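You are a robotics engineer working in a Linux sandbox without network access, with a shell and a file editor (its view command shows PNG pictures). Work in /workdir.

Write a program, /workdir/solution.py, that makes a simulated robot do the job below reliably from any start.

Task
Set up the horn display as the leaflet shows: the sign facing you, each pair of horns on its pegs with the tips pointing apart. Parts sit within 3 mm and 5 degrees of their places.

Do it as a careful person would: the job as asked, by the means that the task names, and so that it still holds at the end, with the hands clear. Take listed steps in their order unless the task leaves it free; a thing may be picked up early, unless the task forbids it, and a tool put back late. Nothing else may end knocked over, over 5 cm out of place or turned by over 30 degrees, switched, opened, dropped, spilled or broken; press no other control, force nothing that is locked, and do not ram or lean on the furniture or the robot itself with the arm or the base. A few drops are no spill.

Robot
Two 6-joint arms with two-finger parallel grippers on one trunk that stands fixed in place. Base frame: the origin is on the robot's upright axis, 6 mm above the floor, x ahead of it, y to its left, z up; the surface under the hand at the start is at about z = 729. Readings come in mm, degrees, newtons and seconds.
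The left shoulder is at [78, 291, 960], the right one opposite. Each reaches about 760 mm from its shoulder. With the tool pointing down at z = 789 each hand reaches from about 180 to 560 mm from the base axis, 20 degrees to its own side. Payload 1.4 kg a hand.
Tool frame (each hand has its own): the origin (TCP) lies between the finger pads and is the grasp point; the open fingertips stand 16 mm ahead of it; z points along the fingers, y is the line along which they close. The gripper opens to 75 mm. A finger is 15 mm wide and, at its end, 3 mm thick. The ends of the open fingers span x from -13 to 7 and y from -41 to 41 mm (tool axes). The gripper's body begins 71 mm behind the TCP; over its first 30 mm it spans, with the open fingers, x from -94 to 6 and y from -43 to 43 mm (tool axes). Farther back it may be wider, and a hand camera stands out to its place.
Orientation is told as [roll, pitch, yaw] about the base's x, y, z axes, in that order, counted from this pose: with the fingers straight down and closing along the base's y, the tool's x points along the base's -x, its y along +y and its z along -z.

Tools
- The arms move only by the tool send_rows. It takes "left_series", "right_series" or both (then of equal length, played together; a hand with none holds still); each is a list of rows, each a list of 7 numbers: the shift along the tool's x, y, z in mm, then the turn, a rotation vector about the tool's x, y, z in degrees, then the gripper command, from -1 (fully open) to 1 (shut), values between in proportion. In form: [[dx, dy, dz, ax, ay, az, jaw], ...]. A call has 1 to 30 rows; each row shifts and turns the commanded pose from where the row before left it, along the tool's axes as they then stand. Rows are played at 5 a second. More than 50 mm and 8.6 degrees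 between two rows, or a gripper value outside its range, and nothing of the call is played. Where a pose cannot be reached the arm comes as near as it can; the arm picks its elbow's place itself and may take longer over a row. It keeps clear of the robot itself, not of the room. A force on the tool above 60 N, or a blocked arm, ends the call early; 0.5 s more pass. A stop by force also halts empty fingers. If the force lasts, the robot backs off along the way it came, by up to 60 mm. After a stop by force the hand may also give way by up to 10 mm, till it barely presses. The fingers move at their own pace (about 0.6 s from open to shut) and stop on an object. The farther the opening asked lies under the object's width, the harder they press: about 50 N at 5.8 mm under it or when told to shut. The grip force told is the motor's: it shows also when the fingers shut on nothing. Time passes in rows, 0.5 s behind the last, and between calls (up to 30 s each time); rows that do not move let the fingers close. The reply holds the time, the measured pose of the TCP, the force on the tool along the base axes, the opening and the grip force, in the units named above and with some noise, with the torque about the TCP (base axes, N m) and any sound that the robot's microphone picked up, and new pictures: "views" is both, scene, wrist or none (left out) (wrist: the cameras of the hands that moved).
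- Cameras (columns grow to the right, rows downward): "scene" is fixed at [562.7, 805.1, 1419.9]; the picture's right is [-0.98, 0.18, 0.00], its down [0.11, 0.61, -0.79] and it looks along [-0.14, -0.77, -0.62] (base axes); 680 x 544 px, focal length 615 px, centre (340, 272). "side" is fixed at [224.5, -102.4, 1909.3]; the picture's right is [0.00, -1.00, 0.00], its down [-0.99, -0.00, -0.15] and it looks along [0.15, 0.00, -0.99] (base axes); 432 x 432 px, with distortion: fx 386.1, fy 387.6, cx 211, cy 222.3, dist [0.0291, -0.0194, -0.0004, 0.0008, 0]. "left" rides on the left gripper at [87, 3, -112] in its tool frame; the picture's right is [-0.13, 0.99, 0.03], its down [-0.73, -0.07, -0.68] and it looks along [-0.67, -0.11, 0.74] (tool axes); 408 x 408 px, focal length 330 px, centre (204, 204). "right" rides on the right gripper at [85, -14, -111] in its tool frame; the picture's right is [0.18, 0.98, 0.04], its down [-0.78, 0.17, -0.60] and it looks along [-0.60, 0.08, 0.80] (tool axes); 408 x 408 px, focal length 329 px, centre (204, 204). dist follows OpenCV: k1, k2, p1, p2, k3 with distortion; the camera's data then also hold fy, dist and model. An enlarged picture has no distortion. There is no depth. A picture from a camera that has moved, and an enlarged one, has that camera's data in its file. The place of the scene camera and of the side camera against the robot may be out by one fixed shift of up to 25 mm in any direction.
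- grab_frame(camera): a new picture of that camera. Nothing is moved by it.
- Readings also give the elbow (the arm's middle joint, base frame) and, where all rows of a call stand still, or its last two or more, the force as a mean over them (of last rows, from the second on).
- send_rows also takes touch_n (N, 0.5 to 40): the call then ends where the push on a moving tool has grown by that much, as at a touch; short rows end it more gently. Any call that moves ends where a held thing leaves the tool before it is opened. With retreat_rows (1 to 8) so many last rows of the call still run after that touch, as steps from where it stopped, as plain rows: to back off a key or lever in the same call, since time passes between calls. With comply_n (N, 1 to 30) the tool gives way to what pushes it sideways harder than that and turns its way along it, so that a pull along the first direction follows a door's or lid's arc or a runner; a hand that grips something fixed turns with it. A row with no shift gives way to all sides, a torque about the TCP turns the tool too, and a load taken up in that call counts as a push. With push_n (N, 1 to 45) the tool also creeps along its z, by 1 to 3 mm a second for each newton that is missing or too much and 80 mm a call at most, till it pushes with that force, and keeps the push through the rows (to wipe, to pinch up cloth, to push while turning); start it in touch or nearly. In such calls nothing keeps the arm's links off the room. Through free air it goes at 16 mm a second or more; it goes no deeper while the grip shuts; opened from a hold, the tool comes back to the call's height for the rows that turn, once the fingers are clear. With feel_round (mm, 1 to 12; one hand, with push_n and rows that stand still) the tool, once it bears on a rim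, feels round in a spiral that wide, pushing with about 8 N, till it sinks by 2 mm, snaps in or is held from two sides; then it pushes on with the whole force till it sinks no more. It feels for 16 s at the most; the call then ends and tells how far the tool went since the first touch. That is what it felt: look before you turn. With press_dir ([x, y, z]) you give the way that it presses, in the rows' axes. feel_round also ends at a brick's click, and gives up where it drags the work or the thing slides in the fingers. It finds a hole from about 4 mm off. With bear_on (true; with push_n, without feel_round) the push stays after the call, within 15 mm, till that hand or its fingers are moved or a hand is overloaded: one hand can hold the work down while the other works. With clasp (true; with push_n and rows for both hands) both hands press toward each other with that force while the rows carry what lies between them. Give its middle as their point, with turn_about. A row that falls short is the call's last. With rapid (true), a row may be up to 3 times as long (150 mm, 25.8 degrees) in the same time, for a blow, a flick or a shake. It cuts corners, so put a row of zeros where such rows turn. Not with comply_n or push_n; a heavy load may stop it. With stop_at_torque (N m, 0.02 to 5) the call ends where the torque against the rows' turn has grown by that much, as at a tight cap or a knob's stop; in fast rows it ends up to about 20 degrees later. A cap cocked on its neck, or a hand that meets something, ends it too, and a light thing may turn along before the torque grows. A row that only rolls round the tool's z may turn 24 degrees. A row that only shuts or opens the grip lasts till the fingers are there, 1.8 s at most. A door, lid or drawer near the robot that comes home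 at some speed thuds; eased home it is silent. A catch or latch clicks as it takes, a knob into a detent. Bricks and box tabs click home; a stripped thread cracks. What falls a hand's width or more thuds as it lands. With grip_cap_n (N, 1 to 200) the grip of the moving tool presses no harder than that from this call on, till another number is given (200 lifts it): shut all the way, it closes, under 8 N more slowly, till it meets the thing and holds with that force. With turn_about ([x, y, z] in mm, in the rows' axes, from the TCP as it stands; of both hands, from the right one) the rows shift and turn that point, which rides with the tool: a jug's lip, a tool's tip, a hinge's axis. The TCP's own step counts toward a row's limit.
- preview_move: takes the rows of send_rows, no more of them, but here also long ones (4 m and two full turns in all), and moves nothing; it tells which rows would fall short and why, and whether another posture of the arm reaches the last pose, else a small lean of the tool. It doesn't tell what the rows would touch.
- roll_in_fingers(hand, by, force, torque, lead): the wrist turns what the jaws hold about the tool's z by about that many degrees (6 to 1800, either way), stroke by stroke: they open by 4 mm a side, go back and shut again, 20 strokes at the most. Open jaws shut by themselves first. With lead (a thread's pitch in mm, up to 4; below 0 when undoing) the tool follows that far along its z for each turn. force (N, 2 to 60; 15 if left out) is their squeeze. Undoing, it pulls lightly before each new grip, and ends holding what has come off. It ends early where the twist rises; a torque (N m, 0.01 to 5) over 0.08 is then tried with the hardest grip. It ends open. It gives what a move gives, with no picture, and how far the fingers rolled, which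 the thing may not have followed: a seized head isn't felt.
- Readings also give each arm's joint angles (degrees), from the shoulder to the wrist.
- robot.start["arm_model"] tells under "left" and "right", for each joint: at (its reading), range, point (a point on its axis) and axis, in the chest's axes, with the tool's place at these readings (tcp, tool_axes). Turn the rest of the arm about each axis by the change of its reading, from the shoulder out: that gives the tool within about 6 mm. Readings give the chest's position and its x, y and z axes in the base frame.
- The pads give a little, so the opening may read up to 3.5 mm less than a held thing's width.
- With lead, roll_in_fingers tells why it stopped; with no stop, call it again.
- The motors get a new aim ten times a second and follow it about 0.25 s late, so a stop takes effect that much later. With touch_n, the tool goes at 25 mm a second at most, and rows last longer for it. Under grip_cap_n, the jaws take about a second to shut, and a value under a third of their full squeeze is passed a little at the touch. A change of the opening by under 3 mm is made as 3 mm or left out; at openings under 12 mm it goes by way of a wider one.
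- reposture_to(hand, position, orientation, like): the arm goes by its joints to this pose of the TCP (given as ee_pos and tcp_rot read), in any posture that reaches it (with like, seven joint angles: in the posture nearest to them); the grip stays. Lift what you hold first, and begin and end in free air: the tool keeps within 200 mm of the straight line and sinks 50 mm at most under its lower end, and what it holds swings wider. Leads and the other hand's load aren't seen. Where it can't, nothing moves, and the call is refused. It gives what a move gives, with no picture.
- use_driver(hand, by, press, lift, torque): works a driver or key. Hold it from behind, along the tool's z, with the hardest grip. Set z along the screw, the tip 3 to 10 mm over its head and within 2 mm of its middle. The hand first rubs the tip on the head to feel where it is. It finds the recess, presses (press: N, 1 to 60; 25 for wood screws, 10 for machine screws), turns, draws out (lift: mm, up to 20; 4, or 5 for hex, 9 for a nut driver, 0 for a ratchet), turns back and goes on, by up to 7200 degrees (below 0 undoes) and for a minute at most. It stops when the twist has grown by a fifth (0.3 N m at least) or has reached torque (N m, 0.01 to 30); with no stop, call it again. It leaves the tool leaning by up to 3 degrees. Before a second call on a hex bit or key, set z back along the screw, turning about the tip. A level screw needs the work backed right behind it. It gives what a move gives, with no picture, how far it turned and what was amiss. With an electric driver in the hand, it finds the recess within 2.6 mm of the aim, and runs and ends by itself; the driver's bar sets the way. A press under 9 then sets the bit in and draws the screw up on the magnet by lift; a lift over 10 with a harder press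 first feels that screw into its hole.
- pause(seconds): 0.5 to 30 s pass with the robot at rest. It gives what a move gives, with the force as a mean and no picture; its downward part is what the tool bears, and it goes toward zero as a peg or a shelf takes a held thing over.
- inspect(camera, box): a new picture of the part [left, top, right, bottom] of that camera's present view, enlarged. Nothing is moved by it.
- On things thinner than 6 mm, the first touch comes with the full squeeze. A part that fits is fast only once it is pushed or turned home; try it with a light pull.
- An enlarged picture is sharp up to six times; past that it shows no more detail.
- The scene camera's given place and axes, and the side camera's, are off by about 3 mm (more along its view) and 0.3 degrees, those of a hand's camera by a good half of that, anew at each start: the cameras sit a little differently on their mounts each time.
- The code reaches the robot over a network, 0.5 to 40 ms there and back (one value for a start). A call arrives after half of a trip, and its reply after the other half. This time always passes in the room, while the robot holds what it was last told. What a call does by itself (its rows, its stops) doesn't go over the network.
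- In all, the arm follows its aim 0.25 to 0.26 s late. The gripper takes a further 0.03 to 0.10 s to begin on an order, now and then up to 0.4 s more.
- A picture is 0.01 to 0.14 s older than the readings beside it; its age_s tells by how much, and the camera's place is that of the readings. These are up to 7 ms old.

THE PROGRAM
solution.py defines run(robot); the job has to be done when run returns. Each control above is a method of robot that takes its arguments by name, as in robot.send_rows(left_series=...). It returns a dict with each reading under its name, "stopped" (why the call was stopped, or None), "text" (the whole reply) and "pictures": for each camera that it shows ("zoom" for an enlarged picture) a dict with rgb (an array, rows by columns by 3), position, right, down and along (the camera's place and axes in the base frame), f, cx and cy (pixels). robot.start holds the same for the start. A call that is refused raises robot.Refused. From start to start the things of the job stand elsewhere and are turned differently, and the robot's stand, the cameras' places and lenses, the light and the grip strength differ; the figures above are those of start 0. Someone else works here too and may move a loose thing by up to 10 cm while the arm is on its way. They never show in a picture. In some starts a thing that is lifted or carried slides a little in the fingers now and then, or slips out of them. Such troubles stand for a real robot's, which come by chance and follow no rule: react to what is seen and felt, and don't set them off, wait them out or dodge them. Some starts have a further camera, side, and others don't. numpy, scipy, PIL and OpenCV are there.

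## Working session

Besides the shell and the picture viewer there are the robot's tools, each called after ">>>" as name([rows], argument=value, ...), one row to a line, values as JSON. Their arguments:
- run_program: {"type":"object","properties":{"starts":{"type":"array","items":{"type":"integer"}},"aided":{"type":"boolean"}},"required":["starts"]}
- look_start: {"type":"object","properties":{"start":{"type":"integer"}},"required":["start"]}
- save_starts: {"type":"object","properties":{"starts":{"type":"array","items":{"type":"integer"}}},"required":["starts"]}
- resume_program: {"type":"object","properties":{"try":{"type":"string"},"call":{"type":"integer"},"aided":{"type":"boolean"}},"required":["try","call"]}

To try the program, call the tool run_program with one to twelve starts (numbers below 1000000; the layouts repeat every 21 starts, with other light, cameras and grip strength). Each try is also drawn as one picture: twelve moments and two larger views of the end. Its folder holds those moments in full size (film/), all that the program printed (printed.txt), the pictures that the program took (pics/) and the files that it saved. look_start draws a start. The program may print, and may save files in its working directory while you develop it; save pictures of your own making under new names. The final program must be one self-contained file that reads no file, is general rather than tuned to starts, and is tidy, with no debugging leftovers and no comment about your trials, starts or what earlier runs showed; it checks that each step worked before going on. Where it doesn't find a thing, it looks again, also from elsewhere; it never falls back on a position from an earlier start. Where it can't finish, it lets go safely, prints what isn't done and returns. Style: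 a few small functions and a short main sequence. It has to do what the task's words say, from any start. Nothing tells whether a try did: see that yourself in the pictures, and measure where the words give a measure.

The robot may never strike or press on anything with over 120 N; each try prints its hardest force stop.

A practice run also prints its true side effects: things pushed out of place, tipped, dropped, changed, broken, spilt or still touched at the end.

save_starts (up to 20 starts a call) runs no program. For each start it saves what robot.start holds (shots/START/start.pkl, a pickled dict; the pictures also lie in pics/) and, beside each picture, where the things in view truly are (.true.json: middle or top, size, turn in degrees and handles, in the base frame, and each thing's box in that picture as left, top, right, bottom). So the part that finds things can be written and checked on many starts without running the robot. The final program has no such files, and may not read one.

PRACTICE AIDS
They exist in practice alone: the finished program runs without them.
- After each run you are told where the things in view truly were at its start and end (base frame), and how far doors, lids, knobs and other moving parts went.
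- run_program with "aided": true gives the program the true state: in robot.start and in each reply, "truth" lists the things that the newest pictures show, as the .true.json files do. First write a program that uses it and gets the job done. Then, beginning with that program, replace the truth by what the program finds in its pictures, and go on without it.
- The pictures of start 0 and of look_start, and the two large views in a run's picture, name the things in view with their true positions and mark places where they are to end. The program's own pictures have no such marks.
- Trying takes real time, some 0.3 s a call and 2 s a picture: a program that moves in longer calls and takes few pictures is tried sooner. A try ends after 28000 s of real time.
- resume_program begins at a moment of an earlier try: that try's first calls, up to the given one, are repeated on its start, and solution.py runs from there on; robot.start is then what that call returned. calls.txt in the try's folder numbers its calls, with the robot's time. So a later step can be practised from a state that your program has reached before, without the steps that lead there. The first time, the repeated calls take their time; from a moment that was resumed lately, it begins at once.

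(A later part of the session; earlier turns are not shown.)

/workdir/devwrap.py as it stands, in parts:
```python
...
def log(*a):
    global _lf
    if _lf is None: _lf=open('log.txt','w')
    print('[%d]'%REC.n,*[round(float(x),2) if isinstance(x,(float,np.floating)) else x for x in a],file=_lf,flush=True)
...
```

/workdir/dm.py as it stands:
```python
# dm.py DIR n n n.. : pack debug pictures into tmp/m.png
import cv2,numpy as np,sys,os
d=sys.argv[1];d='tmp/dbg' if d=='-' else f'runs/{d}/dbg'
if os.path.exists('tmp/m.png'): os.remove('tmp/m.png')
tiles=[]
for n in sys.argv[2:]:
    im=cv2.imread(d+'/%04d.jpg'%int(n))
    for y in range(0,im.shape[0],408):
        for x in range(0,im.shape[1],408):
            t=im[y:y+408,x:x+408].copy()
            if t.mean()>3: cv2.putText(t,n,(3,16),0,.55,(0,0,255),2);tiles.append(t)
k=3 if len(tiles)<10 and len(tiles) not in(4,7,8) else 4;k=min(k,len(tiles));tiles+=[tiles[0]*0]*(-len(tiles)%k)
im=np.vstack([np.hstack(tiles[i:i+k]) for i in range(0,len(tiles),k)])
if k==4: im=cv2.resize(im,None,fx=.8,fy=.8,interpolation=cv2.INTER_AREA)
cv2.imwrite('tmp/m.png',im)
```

```bash
cd /workdir && cat > lg.sh <<'E'
# lg.sh RUN FROM TO [exclude-regex]
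awk -v a=$2 -v b=$3 '{n=substr($1,2)+0} n>=a&&n<=b' runs/$1/log.txt | grep -v -E "${4:-NOTHING}" | sed -E 's/\.0\b//g; s/\. /  /g; s/\.\]/]/g; s/, /,/g; s/\[ +/[/g; s/ +/ /g; s/\b0\././g' | cut -c1-150
E
grep -E '####|TROUBLE|==' runs/016_start2/log.txt | cut -c1-110 | sed -n 15,32p; bash lg.sh 016_start2 470 600 'lower'
```

```text
[476] == mount 2.01 right horn black [-4.2  5.4 22.9] [ 5.4 -6.  -5.9] [0. 0. 0.]
[505] ##### 6 right red horn 488.4
[505] == mount 2.65 right horn red [-1.4 -5.8 30.5] [ 3.7  6.4 -6.7] [0. 0. 0.]
[548] TROUBLE the horn does not sit right
[558] == mount 2.62 right horn red [-2.1 -1.8 32.3] [ 4.6  2.  -8.7] [0. 0. 0.]
[618] TROUBLE the horn does not sit right
[629] ##### 7 right black horn 622.6
[629] == mount 2.5 right horn black [-1.4 -5.8 30.5] [ 3.7  6.4 -6.7] [0. 0. 0.]
[659] TROUBLE the horn does not sit right
[670] ##### 8 left red horn 669.1
[671] ##### 9 left blue horn 671.9
[671] == mount 3.33 right horn blue [ 2.   0.  33.5] [  0.   0. -10.] [0. 0. 0.]
[705] TROUBLE the horn does not sit right
[715] == mount 3.66 left horn blue [-1.2  5.7 24.3] [ 2.1 -6.4 -7.4] [0. 0. 0.]
[755] TROUBLE the horn does not sit right
[475] gauge [[.6,231],[.68,258],[.75,137]] seat [.2 -.1 -.9 -1.2 0 -0 ] piv [4.1 -1.9 3.8] [-.8 1.7 1.7] [-1.5 -1.5 0 ]
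[475] off [.2 -.1 -.9 -1.2 0 -0 ]
[476] ##### 5 left black horn 459.9
[476] == mount 2.01 right horn black [-4.2 5.4 22.9] [5.4 -6 -5.9] [0 0 0]
[479] track horn [.62] [-.2 -.5 1.2 .1 -.2 .4]
[481] track horn [.58] [.3 .1 -.2 .1 -.1 1.1]
[483] track horn [.58] [.1 .2 .1 .3 0 1 ]
[484] pregrip [-.1 -.7 -.5 .1 -.1 .2]
[486] grip 28.1 26.84 [.4 -.7 -.1 .1 -0 .2] F[.1,.6,.3] g28.1/17 lag[-2.4 1.4 -1.7]
[488] track horn [.56] [-.3 .4 -.1 -.3 -.5 .2]
[488] hold F[0,0,-1.5] g28.1/16 lag[-3.4 2.2 -2.8]
[491] gauge [[.79,116],[.68,172]] seat [-.3 -.1 .4 -.1 .8 .4] piv [-.7 -1 -2 ] [1 1.1 .7]
[491] off [-.9 1.9 21.2 1.1 .6 -.4]
[494] gauge [[.79,117],[.73,170]] seat [.2 -0 -.4 .1 -.2 -.3] piv [1 -0 .2] [.6 1.1 .3]
[494] off [1.4 .5 19 .1 .1 -.1]
[495] poised [.1 -.1 13.1 .1 -0 -.2] F[-.6,-.2,.7] g28.1/17 lag[-3.3 .7 -3.3]
[498] gauge [[.72,115],[.73,133]] seat [-.1 -0 .6 -.1 -0 -0 ] piv [-.5 1.1 -.4] [-.2 1.2 -.1]
[498] off [-.4 -.5 4.2 -.1 -0 .1]
[500] home 0 [2.1 -.3 .4 -.4 -.6 .5] F[-1.1,-.1,1.9] g28.1/17 lag[-2.4 2.5 -1.3]
[504] gauge [[.61,188],[.74,164]] seat [.4 -.2 .7 .2 -.4 -1.2] piv [1.6 .1 .4] [-.2 1.3 -.4]
[504] off [.4 -.2 .7 .2 -.4 -1.2]
[505] ##### 6 right red horn 488.4
[505] == mount 2.65 right horn red [-1.4 -5.8 30.5] [3.7 6.4 -6.7] [0 0 0]
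[509] track horn [.55] [.5 -1.8 6.4 0 .1 -1.6]
[511] track horn [.56] [.7 .5 1.6 .1 .2 -.1]
[513] track horn [.51,.51] [.4 .3 .1 .1 .2 .7]
[516] pregrip [1 .3 .9 .3 -.1 -0 ]
[518] grip 26.7 24.24 [.8 .3 .8 .1 .1 .2] F[-.7,-.9,.1] g26.7/16 lag[-2.1 1.1 -2.5]
[520] track horn [.47,.53] [.7 -.5 -2.2 2.2 -.7 -2.9]
[520] hold F[.3,0,-1] g26.7/16 lag[-3 1.2 -5.1]
[523] gauge [[.66,106],[.67,137]] seat [.3 -0 -.5 .1 -1.3 -.1] piv [-1.1 -.9 -1.1] [-.8 -1.7 .2]
[523] off [-1.9 -7.3 21.8 .6 -.9 .3]
[526] gauge [[.66,102],[.64,119]] seat [.3 -.1 -.8 -0 1 .1] piv [1.1 1.2 -.9] [-.5 -1.7 -0 ]
[526] off [2.1 2 18.8 .1 .1 .3]
[527] poised [-.4 .4 14.3 -.2 -0 -.1] F[-.4,-.9,.3] g26.7/16 lag[-3.7 .2 -2.1]
[532] gauge [[.57,106],[.67,104]] seat [-.3 .1 1.1 0 -1.4 -.1] piv [1.1 -.5 .8] [-1 -1.7 .5]
[532] off [.9 6.6 12 2.1 -.9 -.8]
[538] poised [.1 .5 14.8 0 -.2 0 ] F[-.4,.6,.1] g26.7/16 lag[-4 1.9 -3.4]
[542] gauge [[.59,105],[.71,91]] seat [-0 -0 .2 -0 -.8 0 ] piv [-.9 -.9 .1] [-.6 -1.7 .2]
[542] off [-0 .4 5.1 .9 -.5 -.1]
[544] home 1 [1.7 .7 .3 1.1 -1.1 -.3] F[-2.2,.7,4.2] g26.7/17 lag[-4.1 .1 -1.1]
[548] gauge [[.57,196],[.72,95]] seat [.3 0 .8 -1.5 -.2 3.4] piv [1.9 .9 -.7] [-.9 -1.7 .2]
[548] off [.3 0 .8 -1.5 -.2 3.4]
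[548] TROUBLE the horn does not sit right
[558] again .36 [-37.5 -92.7 -124.1]
[558] == mount 2.62 right horn red [-2.1 -1.8 32.3] [4.6 2 -8.7] [0 0 0]
[561] track horn [.49,.46] [-1.2 -1.1 1.1 .1 .1 2.3]
[563] track horn [.42,.42] [1 .3 -1.3 .2 -.1 0 ]
[565] track horn [.35,.37] [1.7 -.1 4.9 -.7 .6 .1]
[567] pregrip [0 .4 .9 .2 .4 .1]
[569] grip 25.9 24.24 [1 -.7 .1 .2 .1 -0 ] F[.7,-.8,-.7] g25.9/17 lag[-4.6 1.9 -1.5]
[571] track horn [.4,.38] [-.6 .7 -1.5 .5 -.4 .6]
[571] hold F[1,-.4,-.7] g25.9/16 lag[-4.3 2.1 -3.2]
[574] gauge [[.63,137],[.17,82]] seat [.2 .1 -.9 -.4 -.3 -.2] piv [.6 -.9 2.7] [-.3 .1 -.4]
[574] off [3.5 -11.6 30.3 -1.6 -2.9 -.3]
[577] gauge [[.64,135],[.23,80]] seat [-.2 .3 .6 -.3 -.1 -.2] piv [-.2 .4 -.6] [.1 -.9 .3]
[577] off [8.3 -8.3 27.9 -2 -3.2 -.2]
[585] poised [.4 -.9 15.6 .1 -.1 -.4] F[-14.5,3,24.3] g26/18 lag[-45.6 -33.4 16.1]
[589] gauge [[.54,137],[.19,72]] seat [1 -.1 -.5 .1 -1 .1] piv [-.3 -.1 1.2] [.3 1.1 .1]
[589] off [1.7 .7 17.9 .4 0 -.8]
[597] poised [1 2.1 15.3 0 -.3 .2] F[-16.9,1.5,29.6] g26/17 lag[-36.5 -43.7 30.4]
```

```bash
cd /workdir && python dm.py 016_start2 479 509 513 520 526 548
```

```text
(no output)
```

View /workdir/tmp/m.png

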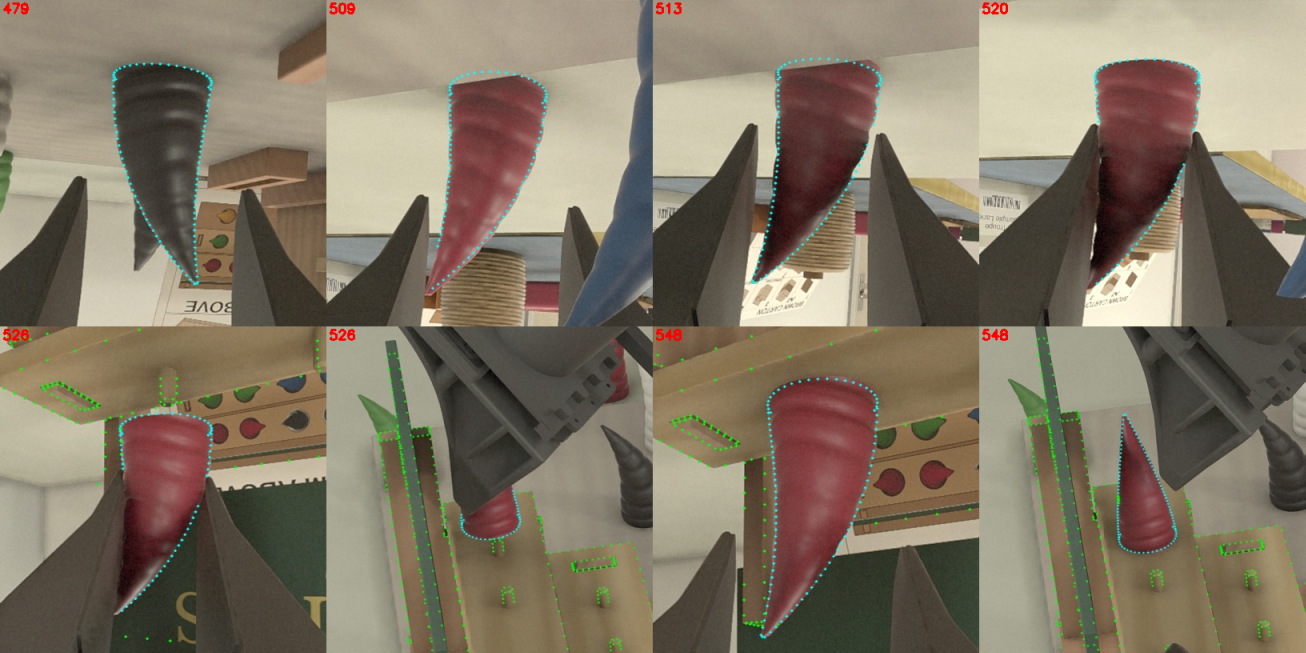

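```bash
cd /workdir; wc -l src/*.py; cat build.sh; cat exp9.py; cat devwrap.py
```

```text
  224 src/act.py
  146 src/arm.py
  144 src/calib.py
  148 src/cell.py
   67 src/geom.py
   55 src/hand.py
   12 src/head.py
   50 src/kin.py
   79 src/main.py
  219 src/plan.py
  246 src/shapes.py
  243 src/survey.py
  238 src/vision.py
 1871 total
#!/bin/bash
# build.sh EXP.py : development build; build.sh alone : final build
cd /workdir
F=""; for m in head geom kin shapes vision hand arm cell calib survey plan act main; do [ -f src/$m.py ] && F="$F src/$m.py"; done
if [ -z "$1" ]; then cat $F > solution.py; else (echo "import os;os.environ.update(OPENBLAS_NUM_THREADS=str(1))"; cat $F; echo "_run=globals().get('run')"; cat devwrap.py "$@") > solution.py; fi
python -m py_compile solution.py && wc -l solution.py
def main(robot):
    global cell
    first=0
    if robot.start.get('time_s',1)>0.5:
        cell,d=load_state(robot,open('/workdir/resume.txt').read().split()[0]);colours=d['colours'];first=d['done'];REC.n=d['n'] if type(REC).__name__!='Replay' else 0
    else:
        cell=Cell(robot);colours=survey(cell)
    failed=[]
    for k,P in enumerate(places(cell,colours)):
        if k<first: continue
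        robot.pause(seconds=0.5);dump_state(cell,'state%d.pkl'%REC.n,colours=colours,done=k);log('#####',k,P.name,REC.last['time_s'])
        if k>=first+COUNT: break
        if not fill(cell,P):
            failed.append(P.name)
            if k<4 or any(a.held for a in cell.arms): break
    for a in cell.arms: rest(cell,a)
    print('failed',failed);judge(robot,colours)
COUNT=99

# ---- development wrapper: records every call so that the try can be replayed offline
import pickle as _pk, time as _tm, traceback as _tb, os as _os
cv2.setNumThreads(1)
np.set_printoptions(precision=1,suppress=True,linewidth=200)
_lf=None
def log(*a):
    global _lf
    if _lf is None: _lf=open('log.txt','w')
    print('[%d]'%REC.n,*[round(float(x),2) if isinstance(x,(float,np.floating)) else x for x in a],file=_lf,flush=True)
class Rec:
    def __init__(s,robot):
        s.robot=robot;s.start=robot.start;s.Refused=robot.Refused;s.n=0;s.f=open('rec.pkl','wb');_pk.dump(robot.start,s.f);s.last=robot.start;s.truth=robot.start.get('truth')
    def __getattr__(s,name):
        def call(**k):
            try: r=getattr(s.robot,name)(**k)
            except s.Refused as e:
                _pk.dump((name,k,str(e)),s.f);s.f.flush();log('REFUSED',e);raise
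            s.n+=1
            d=dict(r);d['pictures']={c:{**p,'rgb':cv2.imencode('.png',p['rgb'],[16,1])[1]} for c,p in r.get('pictures',{}).items()}
            _pk.dump((name,k,d),s.f);s.f.flush()
            if 'time_s' in r: s.last=r
            if r.get('truth'): s.truth=r['truth']
            return r
        return call
def run(robot):
    global REC
    REC=robot if type(robot).__name__=='Replay' else Rec(robot);t=_tm.time()
    try: main(REC)
    except Exception:
        if type(robot).__name__=='Replay': raise
        log(_tb.format_exc());print(_tb.format_exc()[-400:])
    import resource
    print('calls',REC.n,'real %.0f cpu %.0f MB %.0f'%(_tm.time()-t,_tm.process_time(),resource.getrusage(0).ru_maxrss/1e3))

def dump_state(cell,name,**extra):
    import sys,types
    def fr(f): return dict(T=f.T,kind=f.kind,colour=f.colour,parent=f.parent is not None,blocks=f.shape.blocks,edges=f.shape.edges)
    _pk.dump(dict(n=REC.n,scale=cell.scale,things=[fr(t) for t in cell.things],fixtures=[fr(t) for t in cell.fixtures],unknown=[fr(t) for t in cell.unknown],mounted=[cell.things.index(t) for t in cell.mounted],
       cameras=cell.cameras,bare=cell.bare_spots,arms=[(a.flaws,a.mount,a.told_mount) for a in cell.arms],pics={k:{**p,'rgb':p['rgb']*0} for k,p in cell.robot.start['pictures'].items()},**extra),open(name,'wb'))
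def load_state(robot,path):
    d=_pk.load(open(path,'rb'));robot.start=dict(robot.start,pictures=d['pics'])
    if 'left_ee_pos' not in robot.start: robot.start=dict(robot.pause(seconds=0.5),pictures=d['pics'])
    cell=Cell(robot);cell.scale=d['scale'];cell.cameras=d['cameras'];cell.bare_spots=d['bare']
    def fr(f):
        t=Frame(f['T'],cell.shape(f['kind']) if f['kind'] in('base',*KIT) else Shape(f['blocks'],f['edges']),cell.base if f['parent'] else None,f['kind']);t.colour=f['colour'];return t
    cell.things=[fr(f) for f in d['things']];cell.base=cell.things[0];cell.fixtures=[fr(f) for f in d['fixtures']];cell.mat=cell.fixtures[-1];cell.unknown=[fr(f) for f in d['unknown']];cell.mounted=[cell.things[i] for i in d['mounted']]
    for a,(a.flaws,a.mount,a.told_mount) in zip(cell.arms,d['arms']): a.sense(a.sensed);a.rest_toward(cell.base.middle)
    return cell,d
def ft(a): return 'F%s g%.1f/%.0f lag%s'%(REC.last[a.hand+'_ft_force'],a.opening,REC.last[a.hand+'_grasp_force'],(a.sensed[:3,3]-a.aim[:3,3]))
def _draw(v,things,scene):
    im=np.ascontiguousarray((255*(v.rgb[...,::-1]/255)**.7).astype('u1'))
    for t in things:
        W=t.world;P=apply(W,t.shape.outline(apply(inv(W),v.eye))[:,:3]);P=P[v.sees(P,scene if t in scene else [t,*scene],t)]
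        for u in v.project(P): cv2.circle(im,tuple(np.round(u*16).astype(int)),18,(255,255,0) if t is things[0] else (0,255,0),-1,cv2.LINE_AA,4)
    return cv2.resize(im,(im.shape[1]*408//im.shape[0],408),interpolation=cv2.INTER_AREA)
def show(views,things,cell):
    if not views: return
    ims=[_draw(v,things,cell.things) for v in views];ims=[np.pad(i,((0,0),(0,max(0,408-i.shape[1])),(0,0)))[:,(max(i.shape[1],408)-408)//2:][:,:408] for i in ims]
    k=3 if len(ims)!=4 else 4;ims+=[ims[0]*0]*(-len(ims)%k if len(ims)>k else 0)
    d='/workdir/tmp/dbg' if type(REC).__name__=='Replay' else 'dbg';_os.makedirs(d,exist_ok=True)
    cv2.imwrite(d+'/%04d.jpg'%REC.n,np.vstack([np.hstack(ims[i:i+k]) for i in range(0,len(ims),k)]))
def judge(robot,colours):
    """aided runs only: true errors of the mounted parts"""
    T={}
    for c in robot.start['pictures']:
        for t in robot.grab_frame(camera=c).get('truth') or []: T[t['name'],tuple(t['centre'])]=t
    T=list(T.values());sd=sorted([t for t in T if 'side' in t['name']],key=lambda t:-t['centre'][1])
    if len(sd)<2: return
    _pk.dump(T,open('end.pkl','wb'))
    a,b=(np.array(t['centre']) for t in sd);s=norm(a-b)/2/SLOT_Y;h=np.degrees(np.arctan2(*(a-b)[1::-1]))-90
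    B=pose((a+b)/2,rot(Z*h))@pose(-s*np.array([SLOT_X,0,64.8]));o=[]
    class C: base=Frame(B);scale=s
    for P in places(C,colours):
        c=apply(P.poses[0],s*np.array({'side':Z*64.8,'shelf':Z*0.9,'sign':Z*36,'horn':[3.9,0,32.6]}[P.kind]))
        L=[t for t in T if P.kind in t['name'] and P.colour in t['name']]
        if not L: o.append('?');continue
        t=min(L,key=lambda t:norm(t['centre']-c));y=wrap(t['yaw']+90-heading(P.poses[0]));y=wrap(2*y)/2 if P.kind=='shelf' else y
        o.append('%.0f/%.0f'%(norm(t['centre']-c),y)+('t%d'%t['tilt'])*(t['tilt']>0))
    print('TRUE',*o)
```

```bash
cd /workdir; cat src/head.py src/geom.py src/kin.py src/shapes.py
```

```text
import collections
import contextlib
import functools
import itertools

import cv2
import numpy as np
from scipy import ndimage, optimize
from scipy.interpolate import CubicSpline
from scipy.spatial import ConvexHull
from scipy.spatial.transform import Rotation

# ---------------------------------------------------------------- geometry
X, Y, Z = np.eye(3)
DOWN = np.diag([-1.0, 1.0, -1.0])


def unit(v):
    v = np.asarray(v, float)
    return v / np.maximum(np.linalg.norm(v, axis=-1, keepdims=True), 1e-12)


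def norm(v):
    return np.linalg.norm(v, axis=-1)


def rot(vector):
    """Rotation matrix (or matrices) of a rotation vector in degrees."""
    return Rotation.from_rotvec(np.asarray(vector, float), degrees=True).as_matrix()


def rotvec(R):
    return Rotation.from_matrix(R[..., :3, :3]).as_rotvec(degrees=True)


def pose(p=(0, 0, 0), R=np.eye(3)):
    p, R = np.asarray(p, float), np.asarray(R, float)
    T = np.zeros(np.broadcast_shapes(p.shape[:-1], R.shape[:-2]) + (4, 4))
    T[..., :3, :3], T[..., :3, 3], T[..., 3, 3] = R, p, 1
    return T


def turn(vector):
    return pose(R=rot(vector))


def inv(T):
    R = np.swapaxes(T[..., :3, :3], -1, -2)
    return pose(-(R @ T[..., :3, 3:])[..., 0], R)


def apply(T, points):
    """Points (n, 3) carried by one pose or by each of many."""
    return np.asarray(points, float) @ np.swapaxes(T[..., :3, :3], -1, -2) + (
        T[:3, 3] if T.ndim == 2 else T[..., None, :3, 3])


def step(v):
    """The pose of a shift (mm) and a turn (degrees) given as six numbers."""
    return pose(v[..., :3], rot(v[..., 3:]))


def offset(A, B):
    """The six numbers that lead from pose A to pose B, in A's axes."""
    D = inv(A) @ B
    return np.concatenate([D[..., :3, 3], rotvec(D)], -1)


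def between(A, B, t):
    return A @ step(np.multiply.outer(t, offset(A, B)))


def heading(T):
    return np.degrees(np.arctan2(T[..., 1, 0], T[..., 0, 0]))


def wrap(angle):
    return (angle + 180) % 360 - 180

# ---------------------------------------------------------------- kinematics
SHOULDER = {"left": np.array([60.0, 300.0, 960.0]), "right": np.array([60.0, -300.0, 960.0])}
LINKS = np.array([[0, 0, 0], [20, 0, 0], [0, 0, 264], [245, 0, 60], [0, 0, -74], [0, 0, 0.0]])
FLANGE = pose([-44, 0, -166.3], DOWN)
AXES = (2, 1, 1, 1, 0, 2)
LOW = np.array([-148, -88, -70, -178, -88, -118.0])
HIGH = np.array([148, 118, 85, -2, 88, 118.0])


def joints_of(hand, reading):
    """Joint readings as turns about AXES, zero with the forearm level and the tool down."""
    q, sign = reading[hand + "_joint angles"], 1 if hand == "left" else -1
    return np.array([-sign * q[0], q[1], q[3] - 90, q[4] - 90, sign * (q[5] - 90), sign * q[6]])


def frames(hand, q):
    """The frames of the six links and of the tool, for one or many postures."""
    q = np.radians(q)
    T, out = pose(SHOULDER[hand]), []
    for j, axis in enumerate(AXES):
        a, b = (axis + 1) % 3, (axis + 2) % 3
        J = np.broadcast_to(pose(LINKS[j]), q.shape[:-1] + (4, 4)).copy()
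        J[..., a, a] = J[..., b, b] = np.cos(q[..., j])
        J[..., b, a] = np.sin(q[..., j])
        J[..., a, b] = -J[..., b, a]
        T = T @ J
        out.append(T)
    return out + [T @ FLANGE]


def solve_arm(hand, T):
    """Joint angles for tool poses, and by how many mm the arm could still stretch."""
    F = T @ inv(FLANGE)
    w = F[..., :3, 3] - SHOULDER[hand]
    q1 = np.arctan2(w[..., 1], w[..., 0])
    out = np.stack([np.cos(q1), np.sin(q1), 0 * q1], -1)
    across = np.stack([-np.sin(q1), np.cos(q1), 0 * q1], -1)
    up = F[..., :3, 2]
    side = np.einsum("...i,...ij->...j", across, F[..., :3, :3])
    pitch = np.arctan2((up * out).sum(-1), up[..., 2])
    q5, q6 = -np.arcsin(np.clip(side[..., 2], -1, 1)), np.arctan2(side[..., 0], side[..., 1])
    r = np.hypot(w[..., 0], w[..., 1]) - LINKS[1, 0] - LINKS[4, 2] * np.sin(pitch)
    h = w[..., 2] - LINKS[4, 2] * np.cos(pitch)
    upper, fore, d = norm(LINKS[2]), norm(LINKS[3]), np.hypot(r, h)
    bend = np.arccos(np.clip((d * d - upper ** 2 - fore ** 2) / (2 * upper * fore), -1, 1))
    q2 = np.arctan2(r, h) - np.arctan2(fore * np.sin(bend), upper + fore * np.cos(bend))
    q3 = bend - np.arctan2(LINKS[3, 0], LINKS[3, 2])
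    q = np.degrees(np.stack([q1, q2, q3, pitch - q2 - q3, q5, q6], -1))
    return q, upper + fore - d

# ---------------------------------------------------------------- shapes
SPHERE = unit([p for p in itertools.product(np.arange(-3.5, 4), repeat=3) if max(map(abs, p)) > 3])


class Shape:
    """A rigid body: convex blocks, sharp edges (point, direction) and round bodies (rings)."""

    def __init__(self, blocks, edges=(), rings=(), rough=0.12):
        self.blocks = [np.asarray(b, float) for b in blocks]
        self.edges = np.reshape(edges, (-1, 6))
        self.rings = np.reshape(rings, (-1, 8))
        self.corners, self.rough = np.vstack(self.blocks), rough
        self.middle = (self.corners.min(0) + self.corners.max(0)) / 2
        self.radius = norm(self.corners - self.middle).max()
        planes = [np.unique(ConvexHull(b).equations.round(4), axis=0) for b in self.blocks]
        most = max(map(len, planes))
        self.planes = np.array([np.resize(p, (most, 4)) for p in planes], np.float32)

    def __add__(self, other):
        return Shape(self.blocks + other.blocks, np.vstack([self.edges, other.edges]),
                     np.vstack([self.rings, other.rings]))

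    def scaled(self, k):
        return Shape([b * k for b in self.blocks], self.edges * [k, k, k, 1, 1, 1],
                     self.rings * ([k] * 4 + [1] * 4), self.rough)

    def outline(self, eye):
        """Points and directions of the edges and of the round bodies' contours, seen from eye."""
        if not len(self.rings):
            return self.edges
        centre, radius, axis, slope = np.split(self.rings, [3, 4, 7], 1)
        sight = eye - centre
        u = unit(np.cross(axis, sight))
        v = np.cross(u, axis)
        cos = (radius + (sight * axis).sum(1, keepdims=True) * slope) / (sight * v).sum(1, keepdims=True)
        found = [self.edges]
        for sign in (-1, 1):
            out = cos * v + sign * np.sqrt(np.maximum(1 - cos * cos, 0)) * u
            found.append(np.hstack([centre + radius * out, unit(axis + slope * out)])[abs(cos[:, 0]) < 1])
        return np.vstack(found)

    def hides(self, eye, points, grow):
        """Which points the body, grown by so many mm, hides from eye."""
        rays = points - eye
        along = np.clip(rays @ (self.middle - eye) / (rays * rays).sum(1), 0, 1)
        hidden = norm(eye + along[:, None] * rays - self.middle) < self.radius + 2 * abs(grow)
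        if hidden.any():
            normals = self.planes[..., :3]
            gap = (grow - self.planes[..., 3] - normals @ eye).astype(np.float32)[..., None]
            rate = normals @ rays[hidden].T.astype(np.float32) + np.float32(1e-6)
            with np.errstate(divide="ignore", invalid="ignore"):
                t = gap / rate
            enter, leave = np.where(rate < 0, t, 0).max(1), np.where(rate >= 0, t, 1).min(1)
            hidden[hidden] = (np.maximum(enter, 0) < np.minimum(leave, 1)).any(0)
        return hidden

    def distance(self, points):
        """A lower bound of the points' distance from the body, negative inside."""
        return (self.planes[..., :3] @ points.T.astype(np.float32) + self.planes[..., 3:]).max(1).min(0)

    def sketches(self):
        """A fixed number of visible outline points for each direction of SPHERE."""
        sketches = []
        for eye in self.middle + 500 * SPHERE:
            points = self.outline(eye)
            hidden = self.hides(eye, points[:, :3], -0.05)
            points = points[~hidden | hidden.all()]
            sketches.append(points[np.linspace(0, len(points) - 1, int(self.radius / 2) + 6).astype(int)])
        return np.array(sketches)

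    def balls(self):
        """Balls (centre, radius) along the body's edges and through its inside."""
        grid = self.middle + box(*[np.arange(-160, 161, 20)] * 3)
        inside = np.column_stack([grid, -self.distance(grid)])
        edges = self.edges[::3, :4] * [1, 1, 1, 0]
        return np.vstack([edges, self.rings[4::3, :4], self.rings[-1:, :4], inside[inside[:, 3] > 0]])


def box(x, y, z):
    return np.array(list(itertools.product(x, y, z)), float)


def line(a, b, spacing=4.0):
    a, b = np.asarray(a, float), np.asarray(b, float)
    n = int(max(2, min(norm(b - a) / spacing * 2, 6 * np.sqrt(norm(b - a)) / spacing)))
    return np.hstack([a + np.outer((np.arange(n) + 0.5) / n, b - a), np.tile(unit(b - a), (n, 1))])


def loop(corners, spacing=4.0):
    return np.vstack([line(a, b, spacing) for a, b in zip(corners, np.roll(corners, -1, 0))])


def prism(polygon, axis, low, high):
    """The edges of a polygon drawn out along an axis."""
    near, far = (np.insert(np.array(polygon, float), axis, level, 1) for level in (low, high))
    return np.vstack([loop(near), loop(far)] + [line(a, b) for a, b in zip(near, far)])


def rectangle(x, y):
    return [(x[0], y[0]), (x[1], y[0]), (x[1], y[1]), (x[0], y[1])]


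def circle(centre, radius, n, axis=Z):
    angle = np.arange(n)[:, None] * 2 * np.pi / n
    u = unit(np.cross(Y, axis))
    out, along = np.cos(angle) * u + np.sin(angle) * Y, np.cos(angle) * Y - np.sin(angle) * u
    return np.hstack([centre + radius * out, along])


def tube(centres, radii):
    """Rings round a centre line: centre, radius, axis, taper."""
    run = np.gradient(centres, axis=0)
    return np.column_stack([centres, radii, unit(run), np.gradient(radii) / norm(run)])


def span(middle, size):
    return middle - size / 2, middle + size / 2


# The kit's proportions in mm; the common scale of a kit is measured.
LENGTH, BASE_DEPTH, BASE_HEIGHT = 288.0, 187.9, 17.3
SLOT_X, SLOT_Y, SIDE_THICK = 26.0, 126.7, 8.6
ROW_X, STEP_Z, PEG_Y = (-68.9, -15.4, 38.3), (34.5, 77.7), (84.6, 34.5, -34.5, -84.6)
SHELF_WIDTH, SHELF_THICK, PEG_HEIGHT, PEG_RADIUS = 49.9, 8.6, 10.4, 2.7
NOTCH_X, NOTCH_Z, POST_TOP = 52.6, 121.1, 144.0
SIGN_THICK, SIGN_HEIGHT, SIGN_CUT = 5.75, 72.0, 9.3
MAT_DEPTH, MAT_THICK, PLAN_AT, PLAN_SCALE = 19.2, 10.6, (65.0, -125.0, 0.0), 0.475
HORN_HEIGHT = 64.7
HORN_LEAN = (0.0, 0.0, 0.77, 2.73, 5.83, 10.1, 15.66, 22.46)
HORN_GIRTH = (15.6, 14.87, 13.63, 11.79, 9.55, 6.88, 3.95, 0.65)


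def pegs(x):
    rims = [circle((x, y, PEG_HEIGHT), PEG_RADIUS, 6) for y in PEG_Y]
    rings = [tube(np.array([(x, y, z) for z in (2.5, 5, 7.5)]), np.full(3, PEG_RADIUS)) for y in PEG_Y]
    return Shape([np.vstack([r[:, :3], r[:, :3] * [1, 1, 0]]) for r in rims], np.vstack(rims), np.vstack(rings))


def board(depth, thickness, hole_x, hole_width):
    """A level board with a hole near each end; its frame lies in its top."""
    x, y = span(0, depth), span(0, LENGTH)
    holes = [loop(np.insert(rectangle(hole_x, span(side * SLOT_Y, hole_width)), 2, 0, 1)) for side in (-1, 1)]
    return Shape([box(x, y, (-thickness, 0))], np.vstack([prism(rectangle(x, y), 2, -thickness, 0)] + holes))


def side_shape():
    """The stepped side, post toward +x; its frame lies where its tenon begins."""
    y, end, post, riser, tenon = span(0, SIDE_THICK), 66.2, 39.2, -14.5, span(0, 67.2)
    notch, (low, high), tab = span(NOTCH_X, 6.5), STEP_Z, 9.2
    a, b = (span(x - SLOT_X, 23.0) for x in ROW_X[1:])
    turns = [(-end, 0), (tenon[0], -14.4), (tenon[1], 0), (end, POST_TOP), (notch[1], NOTCH_Z),
             (notch[0], POST_TOP), (post, high), (b[1], high + tab), (b[0], high), (riser, low),
             (a[1], low + tab), (a[0], low)]
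    polygon = [p for (x, z), (_, before) in zip(turns, np.roll(turns, 1, 0)) for p in ((x, before), (x, z))]
    blocks = [(tenon, (-14.4, 5)), ((-end, end), (0, low)), ((riser, end), (0, high)), (a, (0, low + tab)),
              (b, (0, high + tab)), ((post, end), (0, NOTCH_Z)), ((post, notch[0]), (0, POST_TOP)),
              ((notch[1], end), (0, POST_TOP))]
    return Shape([box(x, y, z) for x, z in blocks], prism(polygon, 1, *y))


def sign_shape():
    """The sign, lettering toward -x; its frame lies in the middle of its lower edge."""
    x, y = span(0, SIGN_THICK), span(0, LENGTH)
    cuts = [p for a, b in (span(-SLOT_Y, 10.6), span(SLOT_Y, 10.6))
            for p in ((a, 0), (a, SIGN_CUT), (b, SIGN_CUT), (b, 0))]
    polygon = [(y[0], 0)] + cuts + [(y[1], 0), (y[1], SIGN_HEIGHT), (y[0], SIGN_HEIGHT)]
    blocks = [box(x, y, (SIGN_CUT, SIGN_HEIGHT))] + [
        box(x, (polygon[i][0], polygon[i + 1][0]), (0, SIGN_HEIGHT)) for i in (0, 4, 8)]
    return Shape(blocks, prism(polygon, 0, *x))


def base_shape():
    return board(BASE_DEPTH, BASE_HEIGHT, span(SLOT_X, 68.0), 9.35) + pegs(ROW_X[0])


def shelf_shape():
    return board(SHELF_WIDTH, SHELF_THICK, span(0, 23.9), 9.35) + pegs(0)


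def horn_line(t):
    """Centres and radii of the horn, from its foot (0) to its tip (1), which leans toward +x."""
    lean, girth = CubicSpline(np.linspace(0, 1, len(HORN_LEAN)), [HORN_LEAN, HORN_GIRTH], 1)(t)
    return np.column_stack([lean, 0 * t, HORN_HEIGHT * t]), girth


def horn_shape():
    rings = tube(*horn_line(np.linspace(0, 1, 37)))
    rings[0, 4:7] = Z
    hoops = [circle(r[:3], 0.96 * r[3] - 0.2, 10, r[4:7])[:, :3] for r in rings[::6]]
    tip = [*(rings[-1, :3] + 0.3 * rings[-1, 4:7]), *Y]
    return Shape([np.vstack(pair) for pair in zip(hoops, hoops[1:])],
                 np.vstack([circle(np.zeros(3), rings[0, 3], 40), tip]), rings[1:], 0.3)


def mat_shape():
    x, y = span(0, 315), span(0, 806)
    return Shape([box(x, y, (-MAT_THICK, 0))], prism(rectangle(x, y), 2, -MAT_THICK, 0), rough=0.8)


def plan_shape():
    """The leaflet's drawing of the display from above, in the same axes as the display."""
    x, y = span(0, BASE_DEPTH), span(0, LENGTH)
    horns = [circle((row, peg, 0), HORN_GIRTH[0], 8) for row in ROW_X for peg in PEG_Y]
    outline = loop(np.insert(rectangle(x, y), 2, 0, 1), 2)
    return Shape([box(x, y, (-2, 0))], np.vstack([outline] + horns), rough=0.6).scaled(PLAN_SCALE)


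def leaflet_shape():
    """The leaflet, +x up its face from the middle of its foot."""
    x, y = (0, 298), span(0, 418)
    outline = loop(np.insert(rectangle(x, y), 2, 0, 1), 3)
    return Shape([box(x, y, (-6, 0))], np.vstack([outline, plan_shape().edges + [*PLAN_AT, 0, 0, 0]]), rough=0.6)


def kit_shape(kind, scale):
    makers = {"base": base_shape, "side": side_shape, "shelf": shelf_shape, "sign": sign_shape, "horn": horn_shape}
    return makers[kind]().scaled(scale)


class Frame:
    """Something with a pose, given in its parent's frame or else in the robot's."""

    def __init__(self, T, shape=None, parent=None, kind=""):
        self.T, self.shape, self.parent, self.kind, self.colour = T, shape, parent, kind, ""

    @property
    def world(self):
        return self.parent.world @ self.T if self.parent else self.T

    @property
    def middle(self):
        return apply(self.world, self.shape.middle)

    @property
    def corners(self):
        return apply(self.world, self.shape.corners)

    def rides_on(self, other):
        return self is other or bool(self.parent and self.parent.rides_on(other))

    def attach(self, parent):
        self.T, self.parent = inv(parent.world) @ self.world if parent else self.world, parent
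```

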